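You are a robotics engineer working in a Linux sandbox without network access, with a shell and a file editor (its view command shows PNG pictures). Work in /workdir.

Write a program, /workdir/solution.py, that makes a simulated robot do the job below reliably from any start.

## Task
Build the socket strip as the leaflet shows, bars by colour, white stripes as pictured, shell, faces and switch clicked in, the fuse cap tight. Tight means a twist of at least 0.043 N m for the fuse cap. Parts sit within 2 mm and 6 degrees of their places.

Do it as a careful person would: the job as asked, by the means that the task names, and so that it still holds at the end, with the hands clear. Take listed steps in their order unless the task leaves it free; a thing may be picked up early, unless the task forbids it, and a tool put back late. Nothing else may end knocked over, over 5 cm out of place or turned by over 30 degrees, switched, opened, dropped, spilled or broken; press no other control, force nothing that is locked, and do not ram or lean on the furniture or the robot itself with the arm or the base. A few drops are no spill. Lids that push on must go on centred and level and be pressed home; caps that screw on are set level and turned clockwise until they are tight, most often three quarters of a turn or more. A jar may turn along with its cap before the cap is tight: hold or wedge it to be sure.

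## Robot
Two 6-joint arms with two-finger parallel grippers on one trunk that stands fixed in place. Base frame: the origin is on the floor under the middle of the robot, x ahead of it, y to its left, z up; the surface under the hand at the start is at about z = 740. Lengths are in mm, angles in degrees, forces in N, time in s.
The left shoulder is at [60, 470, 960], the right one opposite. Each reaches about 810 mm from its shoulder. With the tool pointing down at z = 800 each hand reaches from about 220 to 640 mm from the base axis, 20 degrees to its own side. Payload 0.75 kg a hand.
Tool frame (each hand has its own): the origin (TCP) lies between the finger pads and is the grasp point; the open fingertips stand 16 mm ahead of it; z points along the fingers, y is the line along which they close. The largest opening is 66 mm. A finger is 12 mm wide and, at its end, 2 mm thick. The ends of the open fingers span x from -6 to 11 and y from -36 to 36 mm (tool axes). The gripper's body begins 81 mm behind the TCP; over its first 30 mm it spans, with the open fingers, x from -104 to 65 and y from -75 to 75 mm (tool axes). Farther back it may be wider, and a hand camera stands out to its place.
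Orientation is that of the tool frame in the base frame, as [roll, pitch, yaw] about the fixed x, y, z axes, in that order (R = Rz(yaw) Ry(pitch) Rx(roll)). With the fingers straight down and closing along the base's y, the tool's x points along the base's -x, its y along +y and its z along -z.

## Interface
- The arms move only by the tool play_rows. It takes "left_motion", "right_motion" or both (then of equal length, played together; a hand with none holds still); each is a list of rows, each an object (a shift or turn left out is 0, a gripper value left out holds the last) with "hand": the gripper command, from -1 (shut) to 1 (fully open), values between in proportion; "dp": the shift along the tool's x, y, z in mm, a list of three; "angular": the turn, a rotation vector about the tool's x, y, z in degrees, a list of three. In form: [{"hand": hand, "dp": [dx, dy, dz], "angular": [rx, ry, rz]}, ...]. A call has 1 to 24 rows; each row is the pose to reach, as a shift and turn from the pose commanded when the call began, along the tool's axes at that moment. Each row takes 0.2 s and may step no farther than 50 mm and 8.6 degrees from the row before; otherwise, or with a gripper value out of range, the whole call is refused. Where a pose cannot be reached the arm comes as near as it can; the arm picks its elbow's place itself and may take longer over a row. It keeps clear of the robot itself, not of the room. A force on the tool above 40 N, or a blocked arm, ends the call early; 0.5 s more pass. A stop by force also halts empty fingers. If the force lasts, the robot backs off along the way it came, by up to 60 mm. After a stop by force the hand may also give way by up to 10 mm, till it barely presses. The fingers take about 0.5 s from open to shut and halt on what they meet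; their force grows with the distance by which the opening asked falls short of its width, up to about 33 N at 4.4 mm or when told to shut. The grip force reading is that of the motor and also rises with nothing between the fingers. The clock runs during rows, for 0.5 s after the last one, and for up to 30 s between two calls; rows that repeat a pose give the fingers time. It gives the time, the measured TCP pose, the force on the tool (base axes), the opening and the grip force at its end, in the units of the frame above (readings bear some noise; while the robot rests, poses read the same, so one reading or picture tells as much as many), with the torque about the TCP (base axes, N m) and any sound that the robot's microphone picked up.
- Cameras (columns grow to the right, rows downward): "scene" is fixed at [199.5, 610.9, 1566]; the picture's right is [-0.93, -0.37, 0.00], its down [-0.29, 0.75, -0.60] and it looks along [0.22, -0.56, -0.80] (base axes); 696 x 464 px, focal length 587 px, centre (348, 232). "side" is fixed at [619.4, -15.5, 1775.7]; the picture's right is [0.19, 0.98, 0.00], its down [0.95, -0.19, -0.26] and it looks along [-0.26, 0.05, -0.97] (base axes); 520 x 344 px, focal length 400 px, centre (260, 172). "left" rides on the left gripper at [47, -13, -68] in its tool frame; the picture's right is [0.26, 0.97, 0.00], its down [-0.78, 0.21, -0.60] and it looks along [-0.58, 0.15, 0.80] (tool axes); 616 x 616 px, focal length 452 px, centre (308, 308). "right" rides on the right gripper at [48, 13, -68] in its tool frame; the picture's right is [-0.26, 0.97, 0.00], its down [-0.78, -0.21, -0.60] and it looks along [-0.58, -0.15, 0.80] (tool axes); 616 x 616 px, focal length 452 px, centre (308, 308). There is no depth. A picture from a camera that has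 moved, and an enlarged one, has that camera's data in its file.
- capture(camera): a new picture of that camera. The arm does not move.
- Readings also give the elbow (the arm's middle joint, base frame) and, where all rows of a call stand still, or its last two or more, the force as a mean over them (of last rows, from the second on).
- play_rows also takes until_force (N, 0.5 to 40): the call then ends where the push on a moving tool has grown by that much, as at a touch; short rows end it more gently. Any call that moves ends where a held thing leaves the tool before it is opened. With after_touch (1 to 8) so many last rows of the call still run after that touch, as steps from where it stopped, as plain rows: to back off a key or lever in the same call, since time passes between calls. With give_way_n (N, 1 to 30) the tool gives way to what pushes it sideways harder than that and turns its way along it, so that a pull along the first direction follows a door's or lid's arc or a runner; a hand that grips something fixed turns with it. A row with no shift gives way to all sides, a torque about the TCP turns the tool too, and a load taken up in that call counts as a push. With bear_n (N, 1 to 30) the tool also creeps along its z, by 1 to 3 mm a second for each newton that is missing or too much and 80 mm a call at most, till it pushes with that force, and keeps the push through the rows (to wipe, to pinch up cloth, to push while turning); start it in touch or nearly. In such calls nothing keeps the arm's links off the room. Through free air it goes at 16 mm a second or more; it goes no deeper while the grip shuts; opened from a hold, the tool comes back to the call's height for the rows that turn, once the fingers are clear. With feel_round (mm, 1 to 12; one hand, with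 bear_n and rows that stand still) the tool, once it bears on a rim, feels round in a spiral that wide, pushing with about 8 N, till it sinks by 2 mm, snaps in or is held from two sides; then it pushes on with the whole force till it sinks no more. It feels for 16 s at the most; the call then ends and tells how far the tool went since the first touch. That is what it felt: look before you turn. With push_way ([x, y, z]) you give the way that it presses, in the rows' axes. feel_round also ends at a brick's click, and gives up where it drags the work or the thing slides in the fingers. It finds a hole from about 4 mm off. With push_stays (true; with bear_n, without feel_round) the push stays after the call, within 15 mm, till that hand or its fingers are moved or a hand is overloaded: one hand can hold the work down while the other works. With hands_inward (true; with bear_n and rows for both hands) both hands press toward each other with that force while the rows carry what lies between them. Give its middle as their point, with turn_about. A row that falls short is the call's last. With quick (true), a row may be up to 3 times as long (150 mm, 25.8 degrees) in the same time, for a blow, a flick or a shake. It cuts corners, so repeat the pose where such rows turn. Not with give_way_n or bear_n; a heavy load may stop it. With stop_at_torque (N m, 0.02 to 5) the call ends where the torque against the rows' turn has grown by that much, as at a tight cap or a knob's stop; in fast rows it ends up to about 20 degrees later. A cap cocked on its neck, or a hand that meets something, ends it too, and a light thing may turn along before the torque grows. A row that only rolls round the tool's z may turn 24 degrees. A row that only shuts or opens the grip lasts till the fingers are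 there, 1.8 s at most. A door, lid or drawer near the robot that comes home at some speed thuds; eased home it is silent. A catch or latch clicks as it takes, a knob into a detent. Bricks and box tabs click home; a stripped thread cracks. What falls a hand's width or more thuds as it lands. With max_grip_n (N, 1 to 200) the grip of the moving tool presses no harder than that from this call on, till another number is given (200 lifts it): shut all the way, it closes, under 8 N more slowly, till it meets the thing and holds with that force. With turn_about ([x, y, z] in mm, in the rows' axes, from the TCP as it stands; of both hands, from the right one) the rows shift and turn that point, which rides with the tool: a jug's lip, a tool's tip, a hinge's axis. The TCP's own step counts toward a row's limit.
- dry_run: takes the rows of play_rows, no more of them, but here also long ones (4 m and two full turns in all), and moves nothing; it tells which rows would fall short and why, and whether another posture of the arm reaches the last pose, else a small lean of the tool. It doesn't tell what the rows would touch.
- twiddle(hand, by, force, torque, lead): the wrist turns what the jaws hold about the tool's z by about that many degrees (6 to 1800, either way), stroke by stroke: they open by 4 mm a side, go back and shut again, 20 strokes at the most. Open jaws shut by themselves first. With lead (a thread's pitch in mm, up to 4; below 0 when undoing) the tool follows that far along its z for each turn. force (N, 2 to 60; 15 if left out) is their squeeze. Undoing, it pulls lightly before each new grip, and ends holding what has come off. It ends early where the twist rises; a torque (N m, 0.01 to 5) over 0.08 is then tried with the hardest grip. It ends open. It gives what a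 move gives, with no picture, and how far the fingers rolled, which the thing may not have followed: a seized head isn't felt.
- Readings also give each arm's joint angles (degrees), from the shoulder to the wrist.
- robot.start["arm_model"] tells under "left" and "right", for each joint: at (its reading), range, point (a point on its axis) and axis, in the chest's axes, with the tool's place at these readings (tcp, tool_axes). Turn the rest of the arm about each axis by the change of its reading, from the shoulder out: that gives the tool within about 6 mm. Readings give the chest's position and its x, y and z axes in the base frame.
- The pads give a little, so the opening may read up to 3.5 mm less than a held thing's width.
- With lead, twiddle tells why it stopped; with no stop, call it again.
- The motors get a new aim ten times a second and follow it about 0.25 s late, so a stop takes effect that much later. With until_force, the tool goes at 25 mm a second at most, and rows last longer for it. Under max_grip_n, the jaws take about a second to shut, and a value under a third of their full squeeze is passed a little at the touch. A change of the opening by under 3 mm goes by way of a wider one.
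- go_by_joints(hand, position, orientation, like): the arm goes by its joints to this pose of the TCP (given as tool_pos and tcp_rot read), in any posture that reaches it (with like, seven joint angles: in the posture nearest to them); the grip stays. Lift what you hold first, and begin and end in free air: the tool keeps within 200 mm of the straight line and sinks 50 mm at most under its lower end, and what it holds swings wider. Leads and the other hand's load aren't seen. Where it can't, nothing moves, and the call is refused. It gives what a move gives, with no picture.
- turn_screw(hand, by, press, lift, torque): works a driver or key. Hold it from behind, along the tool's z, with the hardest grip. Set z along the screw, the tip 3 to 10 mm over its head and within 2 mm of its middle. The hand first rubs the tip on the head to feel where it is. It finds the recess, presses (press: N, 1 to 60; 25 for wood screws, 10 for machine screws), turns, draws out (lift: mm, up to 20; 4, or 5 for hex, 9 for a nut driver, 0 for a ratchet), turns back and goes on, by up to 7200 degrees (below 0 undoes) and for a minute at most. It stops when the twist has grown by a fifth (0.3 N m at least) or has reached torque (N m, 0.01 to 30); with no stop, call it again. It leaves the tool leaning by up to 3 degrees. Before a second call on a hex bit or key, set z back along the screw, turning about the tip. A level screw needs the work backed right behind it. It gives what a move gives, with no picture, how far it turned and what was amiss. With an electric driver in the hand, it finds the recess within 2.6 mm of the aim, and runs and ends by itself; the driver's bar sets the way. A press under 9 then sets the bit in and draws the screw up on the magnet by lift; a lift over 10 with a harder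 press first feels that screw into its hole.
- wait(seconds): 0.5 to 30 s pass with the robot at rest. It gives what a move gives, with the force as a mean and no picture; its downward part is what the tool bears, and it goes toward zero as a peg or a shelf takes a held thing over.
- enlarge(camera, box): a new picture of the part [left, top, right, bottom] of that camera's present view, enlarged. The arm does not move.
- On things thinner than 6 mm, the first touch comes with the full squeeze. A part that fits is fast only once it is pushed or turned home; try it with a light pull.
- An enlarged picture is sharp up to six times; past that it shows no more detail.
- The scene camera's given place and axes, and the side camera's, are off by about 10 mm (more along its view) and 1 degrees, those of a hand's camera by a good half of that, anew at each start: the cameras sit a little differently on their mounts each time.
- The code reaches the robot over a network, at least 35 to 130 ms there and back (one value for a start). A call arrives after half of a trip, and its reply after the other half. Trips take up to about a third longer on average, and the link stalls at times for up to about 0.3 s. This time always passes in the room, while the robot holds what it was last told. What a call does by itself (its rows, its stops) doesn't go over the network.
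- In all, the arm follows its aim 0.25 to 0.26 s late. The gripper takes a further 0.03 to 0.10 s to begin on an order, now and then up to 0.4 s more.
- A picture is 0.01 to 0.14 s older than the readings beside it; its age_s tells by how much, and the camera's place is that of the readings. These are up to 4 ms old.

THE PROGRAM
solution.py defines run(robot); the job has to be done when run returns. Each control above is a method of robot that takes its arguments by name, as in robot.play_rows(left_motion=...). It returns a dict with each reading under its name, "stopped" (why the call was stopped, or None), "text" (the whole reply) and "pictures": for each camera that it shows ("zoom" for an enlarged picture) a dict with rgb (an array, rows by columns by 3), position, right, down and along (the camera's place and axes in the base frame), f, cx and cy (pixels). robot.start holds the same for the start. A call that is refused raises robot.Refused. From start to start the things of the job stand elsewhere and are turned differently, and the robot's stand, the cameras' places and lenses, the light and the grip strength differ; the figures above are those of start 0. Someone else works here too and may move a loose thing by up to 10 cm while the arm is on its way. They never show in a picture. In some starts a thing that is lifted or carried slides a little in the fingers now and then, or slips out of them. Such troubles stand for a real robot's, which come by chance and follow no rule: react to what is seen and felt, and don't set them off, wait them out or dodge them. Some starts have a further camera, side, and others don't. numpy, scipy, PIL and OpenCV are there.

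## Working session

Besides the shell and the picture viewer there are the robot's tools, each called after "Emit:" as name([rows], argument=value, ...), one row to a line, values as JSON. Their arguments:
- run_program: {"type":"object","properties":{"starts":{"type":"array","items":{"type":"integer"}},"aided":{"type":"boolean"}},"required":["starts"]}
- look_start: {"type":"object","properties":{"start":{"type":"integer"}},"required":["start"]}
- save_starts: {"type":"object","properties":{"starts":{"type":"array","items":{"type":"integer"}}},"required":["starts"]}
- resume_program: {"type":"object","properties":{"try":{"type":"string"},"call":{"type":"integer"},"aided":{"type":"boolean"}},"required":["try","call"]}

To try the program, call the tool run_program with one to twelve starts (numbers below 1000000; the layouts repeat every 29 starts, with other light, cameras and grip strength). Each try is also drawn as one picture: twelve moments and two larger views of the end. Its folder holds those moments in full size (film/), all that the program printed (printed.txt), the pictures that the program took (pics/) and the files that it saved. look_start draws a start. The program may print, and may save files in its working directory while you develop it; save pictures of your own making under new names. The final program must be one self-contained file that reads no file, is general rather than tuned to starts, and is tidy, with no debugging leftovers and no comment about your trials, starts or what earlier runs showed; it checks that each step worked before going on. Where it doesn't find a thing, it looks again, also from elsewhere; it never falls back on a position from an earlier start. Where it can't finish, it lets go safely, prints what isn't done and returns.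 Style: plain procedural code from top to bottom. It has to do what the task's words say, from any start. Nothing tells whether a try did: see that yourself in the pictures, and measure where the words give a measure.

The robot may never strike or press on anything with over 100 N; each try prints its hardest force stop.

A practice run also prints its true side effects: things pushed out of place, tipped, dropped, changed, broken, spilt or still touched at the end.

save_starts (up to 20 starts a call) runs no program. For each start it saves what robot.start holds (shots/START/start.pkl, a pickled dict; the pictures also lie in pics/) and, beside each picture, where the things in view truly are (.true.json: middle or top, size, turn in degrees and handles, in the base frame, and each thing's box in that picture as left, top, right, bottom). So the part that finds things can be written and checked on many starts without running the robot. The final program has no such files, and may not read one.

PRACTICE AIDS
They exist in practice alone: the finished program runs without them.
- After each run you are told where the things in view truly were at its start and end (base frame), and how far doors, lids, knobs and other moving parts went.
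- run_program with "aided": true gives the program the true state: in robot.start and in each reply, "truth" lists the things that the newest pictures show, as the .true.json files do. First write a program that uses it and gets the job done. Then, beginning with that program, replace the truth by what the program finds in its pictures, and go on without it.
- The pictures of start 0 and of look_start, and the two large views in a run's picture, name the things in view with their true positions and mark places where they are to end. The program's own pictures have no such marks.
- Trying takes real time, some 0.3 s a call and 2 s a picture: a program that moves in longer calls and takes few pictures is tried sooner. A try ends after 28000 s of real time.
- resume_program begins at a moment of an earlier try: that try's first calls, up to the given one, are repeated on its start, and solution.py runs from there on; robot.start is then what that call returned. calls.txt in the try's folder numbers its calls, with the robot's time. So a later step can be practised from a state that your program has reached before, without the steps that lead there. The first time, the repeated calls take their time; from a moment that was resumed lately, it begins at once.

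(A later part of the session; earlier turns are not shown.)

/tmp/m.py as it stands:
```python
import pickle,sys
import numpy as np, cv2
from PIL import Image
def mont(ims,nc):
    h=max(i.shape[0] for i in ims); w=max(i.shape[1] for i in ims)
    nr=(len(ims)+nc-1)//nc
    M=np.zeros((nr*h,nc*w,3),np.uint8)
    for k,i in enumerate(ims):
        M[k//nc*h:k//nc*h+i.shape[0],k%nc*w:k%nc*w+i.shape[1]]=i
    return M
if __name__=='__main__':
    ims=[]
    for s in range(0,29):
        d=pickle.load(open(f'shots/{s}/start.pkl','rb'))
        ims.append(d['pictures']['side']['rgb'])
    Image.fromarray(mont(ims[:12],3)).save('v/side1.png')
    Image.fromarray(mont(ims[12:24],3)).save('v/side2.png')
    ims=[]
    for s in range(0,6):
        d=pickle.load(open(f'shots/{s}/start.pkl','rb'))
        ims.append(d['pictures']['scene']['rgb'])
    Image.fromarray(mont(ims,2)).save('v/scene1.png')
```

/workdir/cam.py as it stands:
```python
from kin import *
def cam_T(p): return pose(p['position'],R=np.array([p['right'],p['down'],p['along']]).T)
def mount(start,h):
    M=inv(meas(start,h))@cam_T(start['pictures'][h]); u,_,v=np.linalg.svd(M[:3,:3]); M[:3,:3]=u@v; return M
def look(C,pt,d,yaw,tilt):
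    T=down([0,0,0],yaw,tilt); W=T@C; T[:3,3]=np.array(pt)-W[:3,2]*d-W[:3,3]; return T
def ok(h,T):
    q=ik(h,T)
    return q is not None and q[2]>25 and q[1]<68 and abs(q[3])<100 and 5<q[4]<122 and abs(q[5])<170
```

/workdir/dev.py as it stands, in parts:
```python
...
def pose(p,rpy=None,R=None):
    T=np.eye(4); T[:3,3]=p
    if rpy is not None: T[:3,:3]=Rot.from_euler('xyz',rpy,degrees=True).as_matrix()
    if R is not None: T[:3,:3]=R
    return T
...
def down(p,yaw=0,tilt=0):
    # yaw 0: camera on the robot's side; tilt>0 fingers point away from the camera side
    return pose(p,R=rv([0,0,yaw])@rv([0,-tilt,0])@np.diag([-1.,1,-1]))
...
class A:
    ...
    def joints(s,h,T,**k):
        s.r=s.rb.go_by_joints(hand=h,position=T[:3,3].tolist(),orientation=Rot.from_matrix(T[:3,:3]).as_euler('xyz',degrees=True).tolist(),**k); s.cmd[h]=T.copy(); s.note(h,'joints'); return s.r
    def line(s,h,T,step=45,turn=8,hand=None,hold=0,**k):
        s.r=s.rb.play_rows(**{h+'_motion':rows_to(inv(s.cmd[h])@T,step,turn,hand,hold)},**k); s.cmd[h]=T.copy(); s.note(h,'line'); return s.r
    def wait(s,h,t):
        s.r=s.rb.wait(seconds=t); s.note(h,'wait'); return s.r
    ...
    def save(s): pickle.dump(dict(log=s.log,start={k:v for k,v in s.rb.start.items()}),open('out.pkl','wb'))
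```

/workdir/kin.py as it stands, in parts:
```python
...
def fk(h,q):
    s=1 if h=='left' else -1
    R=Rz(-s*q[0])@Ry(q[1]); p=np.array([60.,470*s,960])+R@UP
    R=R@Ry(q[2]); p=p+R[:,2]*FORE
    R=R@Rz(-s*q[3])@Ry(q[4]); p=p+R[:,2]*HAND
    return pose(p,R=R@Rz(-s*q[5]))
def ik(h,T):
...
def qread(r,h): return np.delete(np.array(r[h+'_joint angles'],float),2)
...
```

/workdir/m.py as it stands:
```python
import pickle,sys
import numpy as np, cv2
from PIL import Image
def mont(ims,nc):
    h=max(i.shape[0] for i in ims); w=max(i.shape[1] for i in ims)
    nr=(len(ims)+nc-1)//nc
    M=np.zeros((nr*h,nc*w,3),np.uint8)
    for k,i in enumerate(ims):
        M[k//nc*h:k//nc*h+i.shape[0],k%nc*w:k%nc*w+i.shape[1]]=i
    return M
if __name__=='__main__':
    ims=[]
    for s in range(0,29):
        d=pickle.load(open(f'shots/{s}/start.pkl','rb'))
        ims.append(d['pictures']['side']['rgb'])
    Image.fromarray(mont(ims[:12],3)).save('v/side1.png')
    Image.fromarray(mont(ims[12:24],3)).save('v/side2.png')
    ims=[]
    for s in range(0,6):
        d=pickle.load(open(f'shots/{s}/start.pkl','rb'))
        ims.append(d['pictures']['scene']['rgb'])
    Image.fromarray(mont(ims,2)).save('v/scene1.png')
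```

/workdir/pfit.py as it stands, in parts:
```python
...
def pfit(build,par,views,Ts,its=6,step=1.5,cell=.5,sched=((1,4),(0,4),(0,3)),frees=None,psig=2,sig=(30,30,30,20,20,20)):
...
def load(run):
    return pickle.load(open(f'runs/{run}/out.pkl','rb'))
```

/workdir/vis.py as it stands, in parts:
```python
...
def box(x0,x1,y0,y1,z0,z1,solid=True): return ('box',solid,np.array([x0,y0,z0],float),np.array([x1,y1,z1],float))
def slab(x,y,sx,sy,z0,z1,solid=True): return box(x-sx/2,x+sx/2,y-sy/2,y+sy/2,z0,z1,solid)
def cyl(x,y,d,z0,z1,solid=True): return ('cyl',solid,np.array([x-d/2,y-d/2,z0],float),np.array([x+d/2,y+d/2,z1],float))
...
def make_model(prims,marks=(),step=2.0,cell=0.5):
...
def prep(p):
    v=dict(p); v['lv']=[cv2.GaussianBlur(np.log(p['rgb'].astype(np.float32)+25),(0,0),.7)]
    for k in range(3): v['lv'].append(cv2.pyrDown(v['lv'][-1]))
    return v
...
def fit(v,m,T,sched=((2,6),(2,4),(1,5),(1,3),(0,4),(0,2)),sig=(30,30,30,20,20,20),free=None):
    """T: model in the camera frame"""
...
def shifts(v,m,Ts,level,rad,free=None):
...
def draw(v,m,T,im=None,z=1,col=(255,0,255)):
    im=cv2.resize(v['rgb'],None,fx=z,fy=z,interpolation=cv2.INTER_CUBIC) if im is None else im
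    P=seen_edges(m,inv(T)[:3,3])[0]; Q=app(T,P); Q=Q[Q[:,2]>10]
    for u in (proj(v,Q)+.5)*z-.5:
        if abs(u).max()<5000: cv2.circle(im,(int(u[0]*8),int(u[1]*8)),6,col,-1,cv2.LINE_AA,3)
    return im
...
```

View /workdir/v/a.png

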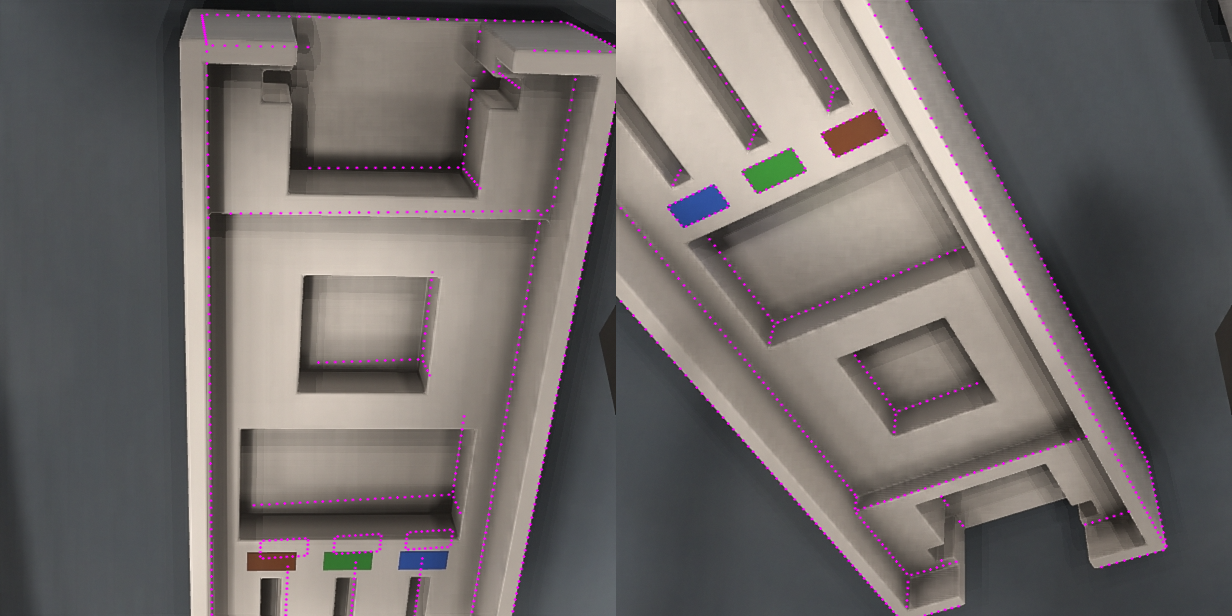

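```bash
cd /workdir; cat > a.py <<'E'
from pfit import *
res={(s,i):T for s,i,T in pickle.load(open('lowposes.pkl','rb'))}
o=load('008_start0')
def build(wy,wx,deck,blk,bx,ix,iy,fl,sx,sw,sy,hx,hw,hz,px0,px1,py,pz,gx0,gx1,gy,gw,gz,mx,mx2,mw,ml,H):
    pr=[slab(0,0,260,56,0,H),box(-wx,wx,-wy,wy,deck,H,False),box(-wx,bx,-wy,wy,deck,blk),box(-wx,ix,-iy,iy,fl,blk,False),box(-130,-wx,-iy,iy,fl,H,False),slab(sx,0,sw,2*sy,fl,blk,False),
        slab(hx,0,hw,hw,hz,deck,False),box(px0,px1,-py,py,pz,deck,False)]+[box(gx0,gx1,k*gy-gw/2,k*gy+gw/2,gz,deck,False) for k in(-1,0,1)]
    return pr,[(x,k*gy,mw,ml,deck,0) for x in(mx,mx2) for k in(-1,0,1)]
par=dict(wy=25,wx=127,deck=10,blk=14,bx=-104,ix=-107.5,iy=13.6,fl=3,sx=-123.5,sw=3.6,sy=17.6,hx=-82,hw=21.2,hz=3,px0=-64,px1=-40,py=20,pz=3,gx0=-30.6,gx1=120.6,gy=14,gw=3.6,gz=3,mx=-35,mx2=123.5,mw=4.4,ml=9,H=22)
m=make_model(*build(**par),2)
V=[];Ts=[]
for i in (1,4,7,10,13,19):
    v=prep(o['log'][i]['pic']); T=res[0,i]
    if i==4: T=inv(cam_T(v))@pose([509,70,751],[0,0,-90]); T=shifts(v,m,[pose([0,0,z],[0,0,r])@T for r in(-4,-2,0,2,4) for z in(-5,0,5)],2,14)[0][1]
    T,sc,_=fit(v,m,T); V+=[v,prep(o['log'][i+1]['pic'])]; Ts+=[T,T.copy()]
par,m,Ts=pfit(build,par,V,Ts,its=10)
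for v,T in list(zip(V,Ts))[::2]:
    E=inv(cam_T(v))@pose([509,70,751],[0,0,-90])@inv(T); print(E[:3,3],lg(E[:3,:3]))
ims=[draw(V[k],m,Ts[k]) for k in(3,)]
# upper shell
def build(z0,rx,rp,rw,rz,sx,sy,sz,fx,fd,bx,bd):
    return [slab(0,0,260,56,z0,23)]+[p for k in(-1,0,1) for p in(slab(rx+k*rp,0,rw,rw,rz,23,False),slab(rx+k*rp,0,sx,sy,sz,rz,False))]+[cyl(fx,0,fd,z0,23,False),cyl(bx,0,bd,z0,23,False)],[]
par=dict(z0=7,rx=45,rp=50,rw=41,rz=15,sx=23,sy=17,sz=12,fx=-82,fd=18,bx=-52,bd=16)
m=make_model(*build(**par),2);V=[];Ts=[]
o2=load('008_start29')
for oo,i,p in ((o,22,[414,70,751]),(o,25,[414,70,751]),(o,28,[414,70,751]),(o2,61,[404,68,751]),(o2,64,[404,68,751]),(o,13,[414,70,751])):
    v=prep(oo['log'][i]['pic']);T=inv(cam_T(v))@pose(p,[0,0,-90]); c=shifts(v,m,[pose([0,0,z],[0,0,r])@T for r in(-4,-2,0,2,4) for z in(-10,0,10)],2,14)
    T,sc,_=max([fit(v,m,t[1]) for t in c[:4]],key=lambda t:t[1]); V+=[v];Ts+=[T]
par,m,Ts=pfit(build,par,V,Ts,its=14)
ims+=[draw(v,m,T) for v,T in zip(V[:5],Ts)]
Image.fromarray(mont([cv2.resize(i,(480,480),interpolation=cv2.INTER_AREA) for i in ims],3)).save('v/a.png')
E
time python3 a.py
```

```text
wy=25.05 wx=127.02 deck=9.32 blk=13.28 bx=-104.06 ix=-107.38 iy=13.67 fl=2.42 sx=-123.20 sw=4.11 sy=17.67 hx=-81.95 hw=21.32 hz=2.70 px0=-64.00 px1=-39.84 py=19.98 pz=2.70 gx0=-30.61 gx1=120.35 gy=13.98 gw=3.71 gz=1.91 mx=-34.90 mx2=123.70 mw=4.28 ml=8.86 H=21.31
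[0.58 0.53 0.6  0.44 0.59 0.52 0.44 0.49 0.59 0.62 0.65 0.64]
[ -5.22 -11.6   11.18] [-3.6  -0.66  1.4 ]
[-3.8  -2.3  11.65] [-1.86  1.36  3.31]
[  5.76 -12.25   3.92] [-0.07 -3.81 -0.52]
[-4.57 -8.27  6.8 ] [-3.53 -1.28  1.72]
[ -6.7  -11.09   8.93] [-3.61 -1.23  1.25]
[-6.24 -5.55 11.68] [-2.85  0.81  2.8 ]
z0=5.95 rx=45.04 rp=49.87 rw=41.06 rz=15.95 sx=23.40 sy=17.58 sz=13.38 fx=-81.76 fd=17.42 bx=-51.78 bd=16.08
[0.47 0.66 0.47 0.61 0.4  0.52]
real	0m8.742s
user	0m13.856s
sys	0m0.164s
```

View /workdir/v/a.png

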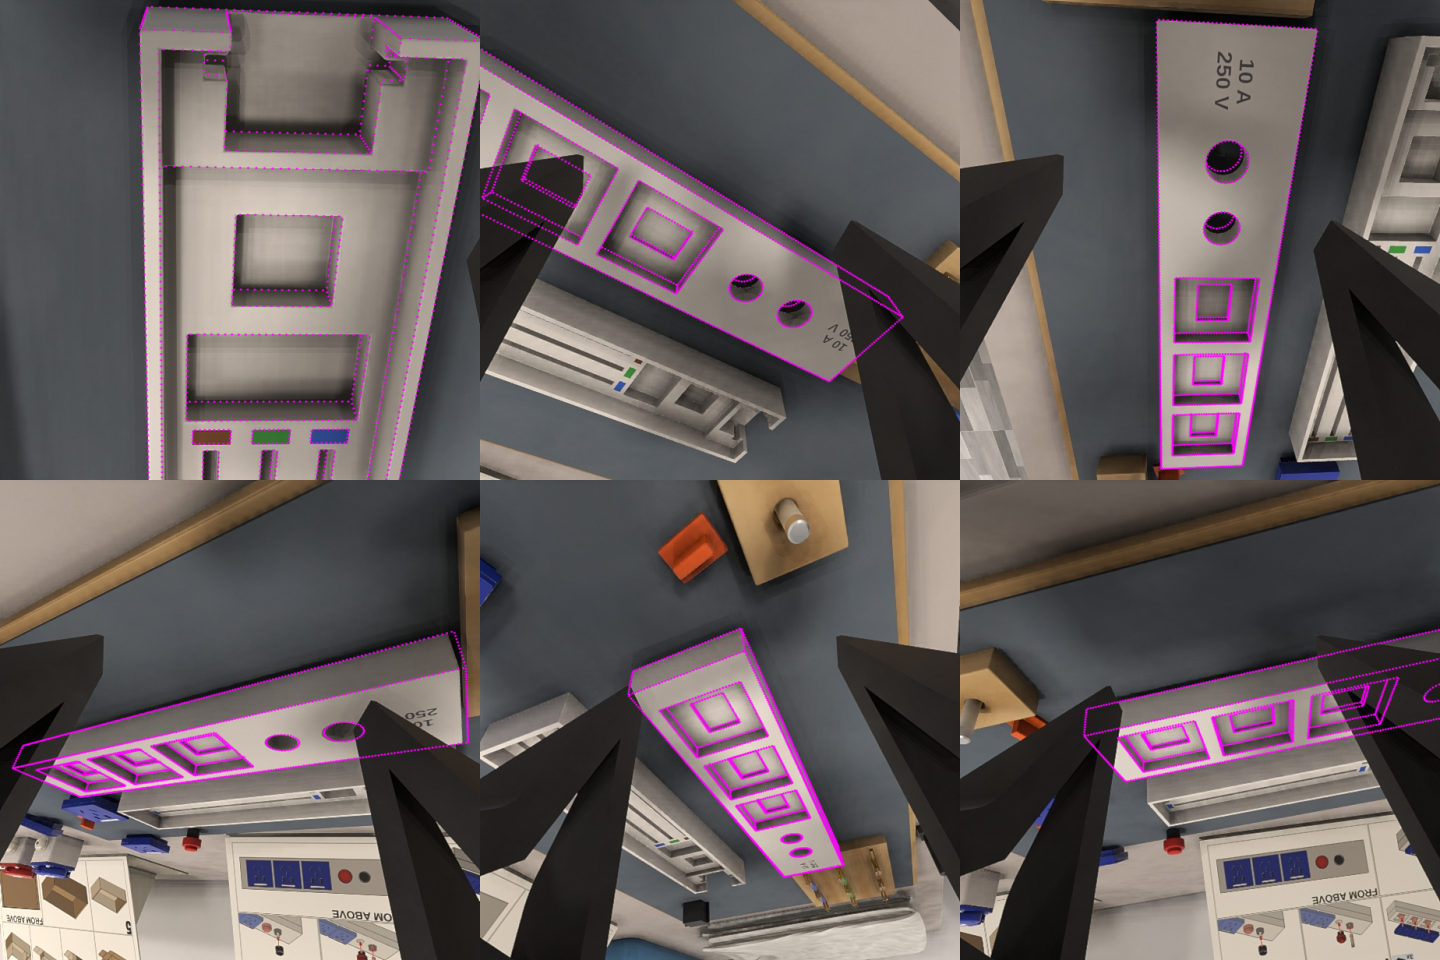

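```bash
cd /workdir; cat > a.py <<'E'
from pfit import *
import sys
o=load('008_start0');o2=load('008_start29')
ims=[]
def go(build,par,oo,idx,p,yaw,its=14,step=.8,cell=.25,lev=2,rad=40,show=(0,1),R=None):
    m=make_model(*build(**par),step,cell);V=[];Ts=[]
    for i in idx:
        v=prep(oo['log'][i]['pic']);T=inv(cam_T(v))@pose(p,[0,0,yaw]); c=shifts(v,m,[pose([0,0,z],[0,0,r])@T for r in(-3,0,3) for z in(-10,-5,0,5,10)],lev,rad)
        T,sc,_=max([fit(v,m,t[1],sig=(10,10,10,1,1,1)) for t in c[:4]],key=lambda t:t[1]); V+=[v];Ts+=[T]
    par,m,Ts=pfit(build,par,V,Ts,its=its,step=step,cell=cell,sched=((2,4),(1,4),(0,4)),sig=(10,10,10,1,1,1))
    for k in show:
        v=dict(V[k]); v['rgb']=(255*(v['rgb']/255.)**.7).astype(np.uint8); ims.append(draw(v,m,Ts[k]))
def inlet(w,rx,rt,rh,r0,ow,o0,o1,od):
    return [slab(0,0,22,w,0,24),slab(rx,0,rt,34,r0,rh),box(-11,od,-ow/2,ow/2,o0,o1,False)],[]
go(inlet,dict(w=26,rx=-4.5,rt=2.8,rh=22,r0=0,ow=21,o0=3.5,o1=20.5,od=3),o,(44,47,50,53,56),[583,297,751],-90,show=(0,1,4))
def holder(b,d,hd,ch): return [slab(0,0,20,20,0,b),cyl(0,0,d,b,45),cyl(0,0,hd,20,45,False),cyl(0,0,ch,44.7,45,False)],[]
go(holder,dict(b=7,d=15,hd=7.2,ch=9.5),o,(59,62,65),[297,238,740],-165)
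def shutter(t,l,w): return [slab(0,0,22,16,0,t),slab(0,0,l,w,t,13)],[]
go(shutter,dict(t=3,l=14,w=5),o2,(14,17,20),[391,-98,751],-166,show=(0,),rad=70)
def switch(sd,z1,z2,bd): return [cyl(0,0,sd,0,z1),cyl(0,0,22,z1,z2),cyl(0,0,bd,z2,25)],[]
go(switch,dict(sd=15,z1=12,z2=21,bd=15),o2,(29,32),[611,-73,751],0,rad=60)
def cap(d,z1,d2): return [cyl(0,0,d,0,z1),cyl(0,0,d2,z1,15)],[]
go(cap,dict(d=17.6,z1=11,d2=17.6),o2,(35,38),[317,-280,740],0,show=(1,),rad=60)
def face(pw,z1,sy,sl,sw,ax,ay,aw,al,cy,cw,cl,bx,by,bt):
    return [slab(0,0,pw,pw,0,z1),slab(0,0,46,46,z1,15)],[(0,sy,sl,sw,15,0),(ax,ay,aw,al,15,0),(-ax,ay,aw,al,15,0),(0,cy,cw,cl,15,0),(bx,by,cw,cl,15,-bt*10),(-bx,by,cw,cl,15,bt*10)]
go(face,dict(pw=40,z1=7,sy=17.5,sl=24,sw=3.2,ax=7.5,ay=7.5,aw=4.2,al=7.5,cy=-1.5,cw=2.4,cl=7.5,bx=7.8,by=-12,bt=3),o2,(2,5,8),[499,-110,751],-90,step=1.2,show=(0,1,2))
Image.fromarray(mont([cv2.resize(i,(380,380),interpolation=cv2.INTER_AREA) for i in ims],4)).save('v/a.png')
E
export OPENBLAS_NUM_THREADS=1; time python3 a.py
```

```text
w=25.87 rx=-4.59 rt=2.73 rh=22.06 r0=-0.22 ow=21.03 o0=3.51 o1=20.34 od=2.92
[0.32 0.39 0.43 0.39 0.28]
b=7.96 d=16.31 hd=8.17? ch=10.18
[0.11 0.3  0.38]
t=2.98 l=15.04 w=5.05
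[0.33 0.42 0.34]
sd=15.40 z1=11.84 z2=21.21 bd=15.25
[0.29 0.31]
d=17.91 z1=14.41? d2=17.97
[0.43 0.34]
pw=39.59 z1=6.64 sy=17.61 sl=23.96 sw=3.06 ax=7.49 ay=7.90 aw=4.04 al=7.67 cy=-1.07 cw=1.99 cl=7.11 bx=7.37 by=-11.71 bt=1.97
[0.38 0.45 0.41]
real	0m7.016s
user	0m6.628s
sys	0m0.380s
```

View /workdir/v/a.png

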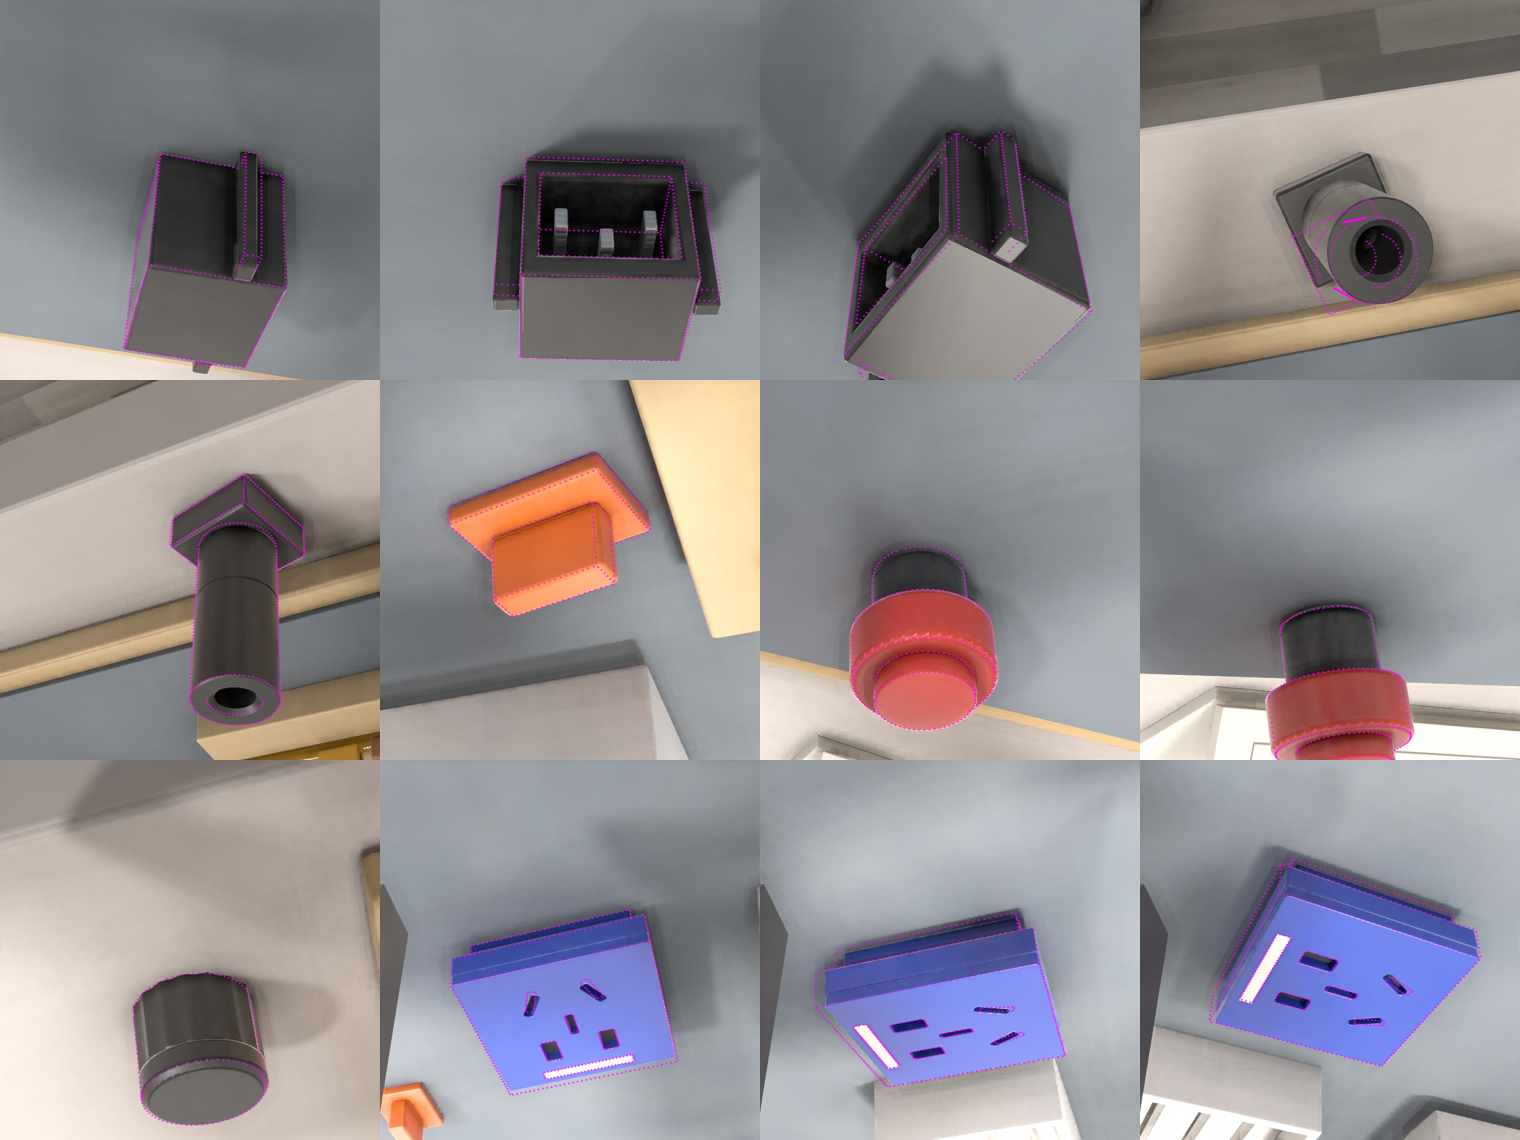

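```bash
cd /workdir; python3 - <<'E'
s=open('a.py').read()
s=s[:s.index('go(inlet')]+'''
go(inlet,dict(w=26,rx=-4.5,rt=2.8,rh=24,r0=0,ow=21,o0=3.5,o1=20.5,od=3),o,(44,47,50,53,56),[583,297,751],-90,show=(1,))
def face(pw,z1,sy,sl,sw,ax,ay,aw,al,cy,cw,cl,bx,by,bt):
    return [slab(0,0,pw,pw,0,z1),slab(0,0,46,46,z1,15)],[(0,sy,sl,sw,15,0),(ax,ay,aw,al,15,0),(-ax,ay,aw,al,15,0),(0,cy,cw,cl,15,0),(bx,by,cw,cl,15,-bt*10),(-bx,by,cw,cl,15,bt*10)]
go(face,dict(pw=40,z1=7,sy=19,sl=24,sw=3.,ax=7.5,ay=9.2,aw=4.,al=7.7,cy=0.3,cw=2.,cl=7.1,bx=7.5,by=-10.5,bt=3.),o2,(2,5,8),[499,-110,751],-90,step=1.2,show=(0,1))
def rack(L,W,H,t,bh,cl,cw,cp,sx,sl,sw,s0,s1):
    pr=[slab(0,0,L,W,0,H)]
    for y in(-35,0,35):
        pr+=[slab(0,y,150,t,H,2+bh)]+[slab(k*cp,y,cl,cw,H,24) for k in(-1,0,1)]+[slab(k*sx,y,sl,sw,2+s0,2+s1) for k in(-1,1)]
    return pr,[]
go(rack,dict(L=162,W=104,H=9,t=2.4,bh=10,cl=11,cw=5,cp=50,sx=25,sl=34,sw=5,s0=9,s1=15),o,(32,35,38,41),[394,287,751],-90,step=2,cell=.5,rad=20,its=25,show=(0,2,3))
def block(x0,x1,W,H,hx,hd,fd):
    return [box(x0,x1,-W/2,W/2,0,H),cyl(hx,0,hd,3,H,False),cyl(0,0,fd,2,H,False),cyl(0,0,6,2,34)],[]
go(block,dict(x0=-18,x1=68,W=36,H=14,hx=50,hd=16,fd=7.5),o2,(22,25,23,26,16,19),[357,-100,751],-90,step=1.2,cell=.5,rad=25,its=25,show=(2,3))
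Image.fromarray(mont([cv2.resize(i,(400,400),interpolation=cv2.INTER_AREA) for i in ims],4)).save('v/a.png')
'''
open('a.py','w').write(s)
E
export OPENBLAS_NUM_THREADS=1; time python3 a.py
```

```text
w=25.87 rx=-4.63 rt=2.74 rh=24.02 r0=-0.21 ow=21.02 o0=3.53 o1=20.34 od=2.89
[0.31 0.39 0.43 0.37 0.29]
pw=40.66 z1=6.16 sy=19.06 sl=23.84 sw=3.14 ax=7.50 ay=9.01 aw=4.00 al=7.93 cy=-0.02 cw=2.01 cl=7.80 bx=7.54 by=-10.05 bt=2.99
[0.43 0.51 0.52]
L=165.17 W=99.91 H=8.70 t=2.22 bh=9.76 cl=9.69 cw=4.81 cp=50.18 sx=25.12 sl=33.65 sw=4.82 s0=7.27 s1=13.51
[0.39 0.4  0.47 0.4 ]
x0=-20.24 x1=63.35? W=35.07 H=12.63 hx=45.59? hd=16.19 fd=7.66
[0.52 0.41 0.47 0.38 0.48 0.39]
real	0m8.785s
user	0m8.587s
sys	0m0.196s
```

View /workdir/v/a.png

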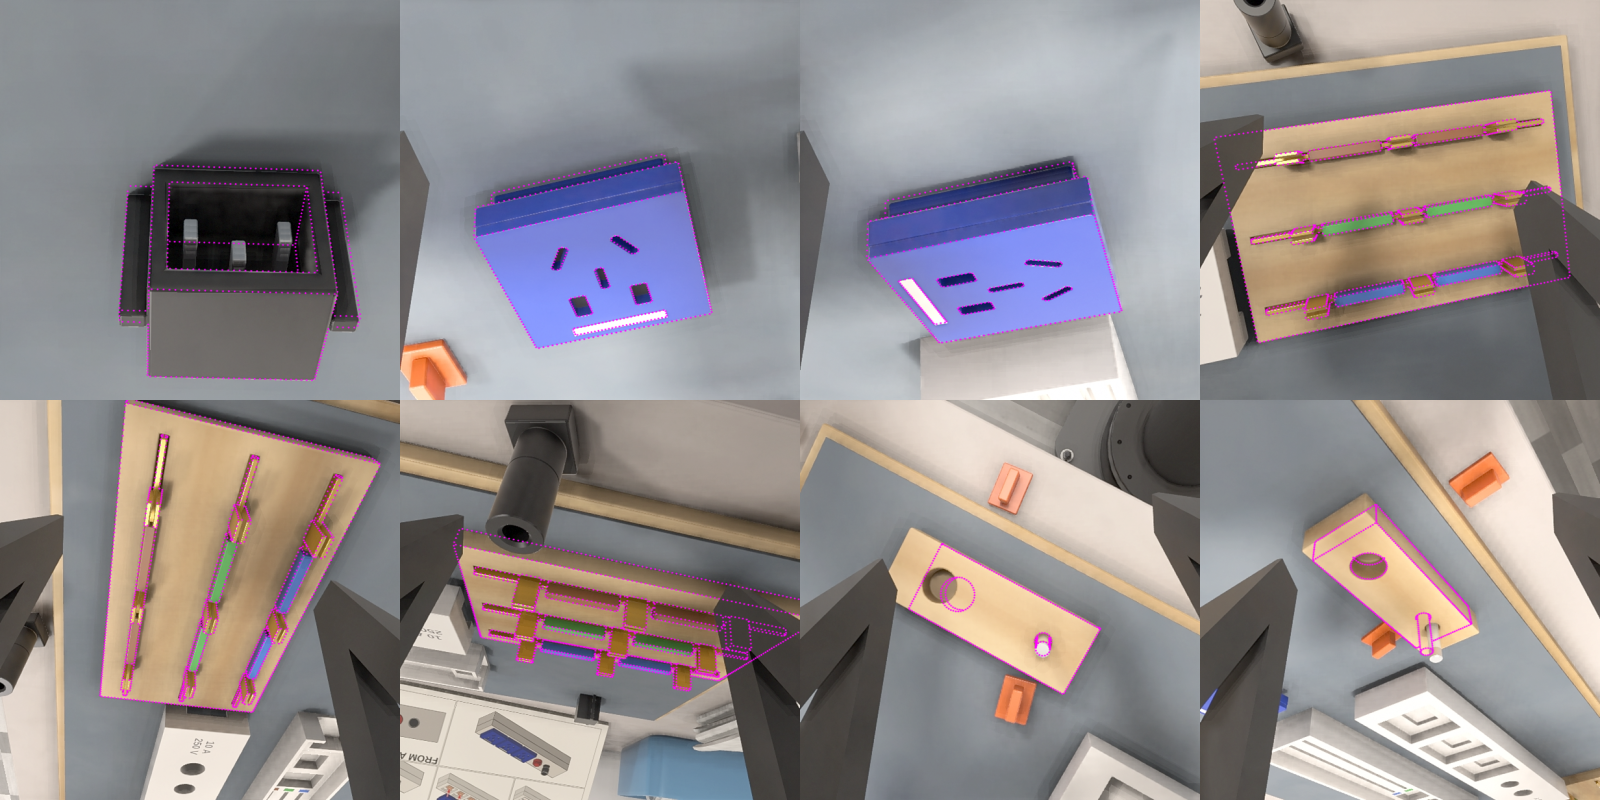

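```bash
cd /workdir; python3 - <<'E'
s=open('a.py').read()
s=s[:s.index('go(inlet')]+s[s.index('def block'):].replace('x1=68','x1=75').replace('hx=50','hx=55').replace('x0=-18','x0=-20').replace('H=14','H=12.6')
open('a.py','w').write(s)
E
export OPENBLAS_NUM_THREADS=1; python3 a.py
cat > models.py <<'E'
from vis import *
LOWER=make_model([slab(0,0,260,56,.6,22),slab(0,0,254,50,10,22,False),box(-127,-104,-25,25,10,14),box(-127,-107.4,-13.6,13.6,3,14,False),box(-130,-127,-13.6,13.6,3,22,False),slab(-123.2,0,4,35.2,3,14,False),
        slab(-82,0,21.2,21.2,3,10,False),box(-64,-40,-20,20,3,10,False)]+[slab(45,y,151.2,3.6,3,10,False) for y in(-14,0,14)],[(x,y,4.3,9,10,0) for x in(-35,123.7) for y in(-14,0,14)],2.5)
UPPER=make_model([slab(0,0,260,56,6,23)]+[p for x in(-5,45,95) for p in(slab(x,0,41.2,41.2,16,23,False),slab(x,0,23.3,17.4,13.3,16,False))]+[cyl(-82,0,17.4,6,23,False),cyl(-52,0,16.1,6,23,False)],[],2.5)
def merge(parts,step=2.5):
    pr=[];mk=[]
    for m,d in parts:
        pr+=[(k,s,lo+d,hi+d) for k,s,lo,hi in m['prims']]; mk+=[(x+d[0],y+d[1],a,b,z+d[2],t) for x,y,a,b,z,t in m['marks']]
    return make_model(pr,mk,step,1.)
E
cat > a.py <<'E'
from pfit import *
from models import *
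BOTH=merge([(LOWER,np.zeros(3)),(UPPER,np.array([0,-95,0.]))])
W=pose([509,70,751],[0,0,-90])
out={}
for s in (0,29,58):
    o=load(f'007_start{s}'); E=None; R=[]; C=mount(o['start'],'left')
    for l in o['log']:
        if l['what']!='pic': continue
        v=prep(l['pic']); T=inv(cam_T(v))@W
        if E is None: T2=max([fit(v,BOTH,c[1]) for c in shifts(v,BOTH,[pose([0,0,z],[0,0,r])@T for r in(-4,-2,0,2,4) for z in(-10,0,10)],2,14)[:4]],key=lambda t:t[1])[0]
        else: T2=E@T
        T2,sc,_=fit(v,BOTH,T2); E=T2@inv(T); R.append((qread(l['r'],'left'),cam_T(v)@inv(C),W@inv(T2)@inv(C),sc))
    out[s]=R
    d0=ik('left',R[0][2])-ik('left',R[0][1]); print(s,d0,min(r[3] for r in R))
    if s!=58:
      for j in range(6):
        print(j,'true-read', np.array([ik('left',r[2])-ik('left',r[1])-d0 for r in R[1+8*j:9+8*j]])[:,j],'tcp sd',np.std([r[2][:3,3]-r[1][:3,3] for r in R[1+8*j:9+8*j]],0))
E
python3 a.py
```

```text
x0=-20.41 x1=73.83? W=35.73 H=12.90 hx=55.78? hd=16.29 fd=7.86
[0.56 0.5  0.55 0.46 0.47 0.41]
0 [ 1.07 -0.89  3.63 -0.95 -6.11 -0.4 ] 0.47779846493210926
0 true-read [-0.01  0.03  0.    0.   -0.02 -0.09 -0.04 -0.01] tcp sd [0.18 0.25 0.12]
1 true-read [ 0.03  0.04 -0.02 -0.02 -0.01 -0.04 -0.01  0.02] tcp sd [0.11 0.14 0.2 ]
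2 true-read [-0.02 -0.05 -0.03  0.03 -0.05  0.04 -0.05 -0.06] tcp sd [0.15 0.15 0.21]
3 true-read [-0.   -0.01  0.02 -0.   -0.01 -0.04 -0.01  0.01] tcp sd [0.09 0.08 0.08]
4 true-read [ 0.   -0.04 -0.02  0.02  0.06  0.01  0.03 -0.04] tcp sd [0.16 0.19 0.18]
5 true-read [-0.02 -0.04  0.01 -0.08 -0.04 -0.02 -0.01 -0.07] tcp sd [0.13 0.13 0.12]
29 [ 0.12 -0.84  2.93  0.19 -5.21 -1.67] 0.5066766946614905
0 true-read [-0.    0.01  0.01 -0.01 -0.03 -0.05 -0.06 -0.05] tcp sd [0.14 0.26 0.08]
1 true-read [-0.02  0.02  0.01 -0.02 -0.01  0.06 -0.04 -0.01] tcp sd [0.19 0.21 0.34]
2 true-read [0.08 0.03 0.   0.09 0.1  0.15 0.07 0.04] tcp sd [0.08 0.11 0.2 ]
3 true-read [ 0.01  0.02  0.01 -0.01  0.01 -0.01 -0.   -0.  ] tcp sd [0.1  0.13 0.18]
4 true-read [-0.03 -0.03 -0.04 -0.01 -0.01  0.03 -0.03 -0.12] tcp sd [0.08 0.08 0.29]
5 true-read [-0.05 -0.02 -0.05 -0.04  0.    0.03 -0.01 -0.03] tcp sd [0.12 0.16 0.12]
58 [ 1.34 -0.03  2.6  -0.65 -6.04 -1.05] 0.4548926240740861
```

```bash
cd /workdir; cat > solution.py <<'E'
import sys; sys.path.insert(0,'/workdir')
from cam import *
def run(robot):
    a=A(robot); C={h:mount(robot.start,h) for h in('left','right')}
    rng=np.random.default_rng(1)
    park={'left':down([330,400,1000],-20),'right':down([330,-400,1000],20)}
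    a.joints('right',park['right'])
    for h in('left','right'):
        P=[]
        while len(P)<30:
            pt=[rng.uniform(400,520),rng.uniform(-40,180),765]
            T=look(C[h],pt,rng.uniform(240,420),rng.uniform(-170,170),rng.uniform(-20,40))
            if ok(h,T) and 890<T[2,3]<1050 and 250<T[0,3]<600 and (T[:3,3]-T[:3,2]*200)[0]>200: P.append(T)
        P.sort(key=lambda T:ik(h,T)[5])
        for T in P:
            try: a.joints(h,T)
            except robot.Refused as e: print(e); continue
            a.pic(h); a.log[-1]['name']='cal'
        a.joints(h,park[h])
        for g in (1,.5,0,-.5,-.8,-1):
            a.line(h,park[h],hand=g,hold=3); a.pic(h); a.log[-1]['name']='fing'
        a.line(h,park[h],hand=1,hold=3)
    # the left fingers as the right camera sees them
    a.joints('left',down([420,40,900],-90))
    for yaw in (-90,-45,0,45):
        a.joints('left',down([420,40,900],yaw))
        a.joints('right',look(C['right'],[420,40,935],260,90,45))
        a.pic('right',[128,128,488,488]); a.log[-1]['name']='other'
    a.joints('right',park['right'])
    # repeatability
    h='left'; T=down([440,130,850],-30); q0=ik(h,T)
    a.joints(h,down([440,130,930],-30))
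    for mode,(back,n) in enumerate((([1.5,-3.5,-2,2,2,2],1),([1.5,-3.5,-2,2,2,2],3),([1.5,-3.5,-2,2,2,2],8))):
      for k in range(8):
        q=q0+rng.uniform(-.3,.3,6)
        a.line(h,fk(h,q+back),hold=1)
        U=fk(h,q); a.line(h,U,step=np.linalg.norm(U[:3,3]-a.cmd[h][:3,3])/n+.01); a.log[-1]['name']=f'rep{mode}'
        a.wait(h,1); a.log[-1]['name']=f'wait{mode}'
    a.save()
E
```

```text
(no output)
```

Emit:
run_program(starts=[0,29,58,87])

```text
start 0: the program ran to its end; ended at 228 s after 236 calls; force stops 0; side effects: none; picture: runs/009_start0/film.png
truly, at the start (base frame, mm): lower shell middle [509.0, 70.0, 762.0], turned -90.0 degrees; brown contact bar middle [359.0, 287.0, 764.0], turned -90.0 degrees; green contact bar middle [394.0, 287.0, 764.0], turned -90.0 degrees; blue contact bar middle [429.0, 287.0, 764.0], turned -90.0 degrees; power inlet middle [583.0, 297.0, 763.0], turned -90.0 degrees; fuse holder middle [297.0, 238.0, 762.0], turned -165.0 degrees; ceramic fuse middle [357.0, -100.0, 769.0], turned -90.0 degrees; safety shutter middle [540.0, -171.0, 757.0], turned -3.0 degrees; safety shutter middle [391.0, -98.0, 757.0], turned -166.0 degrees; safety shutter middle [299.0, -150.0, 746.0], turned 5.0 degrees; upper shell middle [414.0, 70.0, 762.0], turned -90.0 degrees; switch button middle [611.0, -73.0, 763.0], turned -140.0 degrees; fuse cap middle [317.0, -280.0, 747.0], turned -151.0 degrees; socket face middle [499.0, -110.0, 758.0], turned -90.0 degrees; socket face middle [536.0, -253.0, 756.0], turned 47.0 degrees; socket face middle [635.0, -166.0, 758.0], turned -95.0 degrees
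truly, at the end (base frame, mm): lower shell middle [509.0, 70.0, 762.0], turned -90.0 degrees; brown contact bar middle [359.0, 287.0, 764.0], turned -90.0 degrees; green contact bar middle [394.0, 287.0, 764.0], turned -90.0 degrees; blue contact bar middle [429.0, 287.0, 764.0], turned -90.0 degrees; power inlet middle [583.0, 297.0, 763.0], turned -90.0 degrees; fuse holder middle [297.0, 238.0, 762.0], turned -165.0 degrees; ceramic fuse middle [357.0, -100.0, 769.0], turned -90.0 degrees; safety shutter middle [540.0, -171.0, 757.0], turned -3.0 degrees; safety shutter middle [391.0, -98.0, 757.0], turned -166.0 degrees; safety shutter middle [299.0, -150.0, 746.0], turned 5.0 degrees; upper shell middle [414.0, 70.0, 762.0], turned -90.0 degrees; switch button middle [611.0, -73.0, 763.0], turned -140.0 degrees; fuse cap middle [317.0, -280.0, 747.0], turned -151.0 degrees; socket face middle [499.0, -110.0, 758.0], turned -90.0 degrees; socket face middle [536.0, -253.0, 756.0], turned 47.0 degrees; socket face middle [635.0, -166.0, 758.0], turned -95.0 degrees

start 29: the program ran to its end; ended at 224 s after 236 calls; force stops 0; side effects: none; picture: runs/009_start29/film.png
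truly, at the start (base frame, mm): lower shell middle [509.0, 70.0, 762.0], turned -90.0 degrees; brown contact bar middle [359.0, 287.0, 764.0], turned -90.0 degrees; green contact bar middle [394.0, 287.0, 764.0], turned -90.0 degrees; blue contact bar middle [429.0, 287.0, 764.0], turned -90.0 degrees; power inlet middle [583.0, 297.0, 763.0], turned -90.0 degrees; fuse holder middle [297.0, 238.0, 762.0], turned -165.0 degrees; ceramic fuse middle [357.0, -100.0, 769.0], turned -90.0 degrees; safety shutter middle [540.0, -171.0, 757.0], turned -3.0 degrees; safety shutter middle [391.0, -98.0, 757.0], turned -166.0 degrees; safety shutter middle [299.0, -150.0, 746.0], turned 5.0 degrees; upper shell middle [414.0, 70.0, 762.0], turned -90.0 degrees; switch button middle [611.0, -73.0, 763.0], turned -140.0 degrees; fuse cap middle [317.0, -280.0, 747.0], turned -151.0 degrees; socket face middle [499.0, -110.0, 758.0], turned -90.0 degrees; socket face middle [536.0, -253.0, 756.0], turned 47.0 degrees; socket face middle [635.0, -166.0, 758.0], turned -95.0 degrees
truly, at the end (base frame, mm): lower shell middle [509.0, 70.0, 762.0], turned -90.0 degrees; brown contact bar middle [359.0, 287.0, 764.0], turned -90.0 degrees; green contact bar middle [394.0, 287.0, 764.0], turned -90.0 degrees; blue contact bar middle [429.0, 287.0, 764.0], turned -90.0 degrees; power inlet middle [583.0, 297.0, 763.0], turned -90.0 degrees; fuse holder middle [297.0, 238.0, 762.0], turned -165.0 degrees; safety shutter middle [540.0, -171.0, 757.0], turned -3.0 degrees; safety shutter middle [299.0, -150.0, 746.0], turned 5.0 degrees; upper shell middle [414.0, 70.0, 762.0], turned -90.0 degrees; switch button middle [611.0, -73.0, 763.0], turned -140.0 degrees; fuse cap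 middle [317.0, -280.0, 747.0], turned -151.0 degrees; socket face middle [499.0, -110.0, 758.0], turned -90.0 degrees; socket face middle [536.0, -253.0, 756.0], turned 47.0 degrees; socket face middle [635.0, -166.0, 758.0], turned -95.0 degrees; grey work board middle [479.0, 70.0, 752.0], turned -90.0 degrees; card tray left front ear middle [340.0, -387.0, 741.0], turned to 0.0 degrees (shut 90.0, open 0.0)
truly, parts that move: card tray left front ear turns from 90 (shut) to 0 (open) degrees: 0 at the start, 0 to 0 on the way, 0 at the end

start 58: the program ran to its end; ended at 241 s after 236 calls; force stops 0; side effects: none; picture: runs/009_start58/film.png
truly, at the start (base frame, mm): lower shell middle [509.0, 70.0, 762.0], turned -90.0 degrees; brown contact bar middle [359.0, 287.0, 764.0], turned -90.0 degrees; green contact bar middle [394.0, 287.0, 764.0], turned -90.0 degrees; blue contact bar middle [429.0, 287.0, 764.0], turned -90.0 degrees; power inlet middle [583.0, 297.0, 763.0], turned -90.0 degrees; fuse holder middle [297.0, 238.0, 762.0], turned -165.0 degrees; ceramic fuse middle [357.0, -100.0, 769.0], turned -90.0 degrees; safety shutter middle [540.0, -171.0, 757.0], turned -3.0 degrees; safety shutter middle [391.0, -98.0, 757.0], turned -166.0 degrees; safety shutter middle [299.0, -150.0, 746.0], turned 5.0 degrees; upper shell middle [414.0, 70.0, 762.0], turned -90.0 degrees; switch button middle [611.0, -73.0, 763.0], turned -140.0 degrees; fuse cap middle [318.0, -280.0, 747.0], turned -151.0 degrees; socket face middle [499.0, -110.0, 758.0], turned -90.0 degrees; socket face middle [536.0, -253.0, 756.0], turned 47.0 degrees; socket face middle [635.0, -166.0, 758.0], turned -95.0 degrees
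truly, at the end (base frame, mm): lower shell middle [509.0, 70.0, 762.0], turned -90.0 degrees; brown contact bar middle [359.0, 287.0, 764.0], turned -90.0 degrees; green contact bar middle [394.0, 287.0, 764.0], turned -90.0 degrees; blue contact bar middle [429.0, 287.0, 764.0], turned -90.0 degrees; power inlet middle [583.0, 297.0, 763.0], turned -90.0 degrees; fuse holder middle [297.0, 238.0, 762.0], turned -165.0 degrees; safety shutter middle [540.0, -171.0, 757.0], turned -3.0 degrees; safety shutter middle [391.0, -98.0, 757.0], turned -166.0 degrees; safety shutter middle [299.0, -150.0, 746.0], turned 5.0 degrees; upper shell middle [414.0, 70.0, 762.0], turned -90.0 degrees; switch button middle [611.0, -73.0, 763.0], turned -140.0 degrees; fuse cap middle [318.0, -280.0, 747.0], turned -151.0 degrees; socket face middle [499.0, -110.0, 758.0], turned -90.0 degrees; socket face middle [536.0, -253.0, 756.0], turned 47.0 degrees; socket face middle [635.0, -166.0, 758.0], turned -95.0 degrees; grey work board middle [479.0, 70.0, 752.0], turned -90.0 degrees

start 87: the program ran to its end; ended at 230 s after 236 calls; force stops 0; side effects: none; picture: runs/009_start87/film.png
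truly, at the start (base frame, mm): lower shell middle [509.0, 70.0, 762.0], turned -90.0 degrees; brown contact bar middle [359.0, 287.0, 764.0], turned -90.0 degrees; green contact bar middle [394.0, 287.0, 764.0], turned -90.0 degrees; blue contact bar middle [429.0, 287.0, 764.0], turned -90.0 degrees; power inlet middle [583.0, 297.0, 763.0], turned -90.0 degrees; fuse holder middle [297.0, 238.0, 762.0], turned -165.0 degrees; ceramic fuse middle [357.0, -100.0, 769.0], turned -90.0 degrees; safety shutter middle [540.0, -171.0, 757.0], turned -3.0 degrees; safety shutter middle [391.0, -98.0, 757.0], turned -166.0 degrees; safety shutter middle [299.0, -150.0, 746.0], turned 5.0 degrees; upper shell middle [414.0, 70.0, 762.0], turned -90.0 degrees; switch button middle [611.0, -73.0, 763.0], turned -140.0 degrees; fuse cap middle [318.0, -280.0, 747.0], turned -151.0 degrees; socket face middle [499.0, -110.0, 758.0], turned -90.0 degrees; socket face middle [536.0, -253.0, 756.0], turned 47.0 degrees; socket face middle [635.0, -166.0, 758.0], turned -95.0 degrees
truly, at the end (base frame, mm): lower shell middle [509.0, 70.0, 762.0], turned -90.0 degrees; brown contact bar middle [359.0, 287.0, 764.0], turned -90.0 degrees; green contact bar middle [394.0, 287.0, 764.0], turned -90.0 degrees; blue contact bar middle [429.0, 287.0, 764.0], turned -90.0 degrees; power inlet middle [583.0, 297.0, 763.0], turned -90.0 degrees; fuse holder middle [297.0, 238.0, 762.0], turned -165.0 degrees; ceramic fuse middle [357.0, -100.0, 769.0], turned -90.0 degrees; safety shutter middle [540.0, -171.0, 757.0], turned -3.0 degrees; safety shutter middle [391.0, -98.0, 757.0], turned -166.0 degrees; safety shutter middle [299.0, -150.0, 746.0], turned 5.0 degrees; upper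 shell middle [414.0, 70.0, 762.0], turned -90.0 degrees; switch button middle [611.0, -73.0, 763.0], turned -140.0 degrees; fuse cap middle [318.0, -280.0, 747.0], turned -151.0 degrees; socket face middle [499.0, -110.0, 758.0], turned -90.0 degrees; socket face middle [536.0, -253.0, 756.0], turned 47.0 degrees; socket face middle [635.0, -166.0, 758.0], turned -95.0 degrees
```

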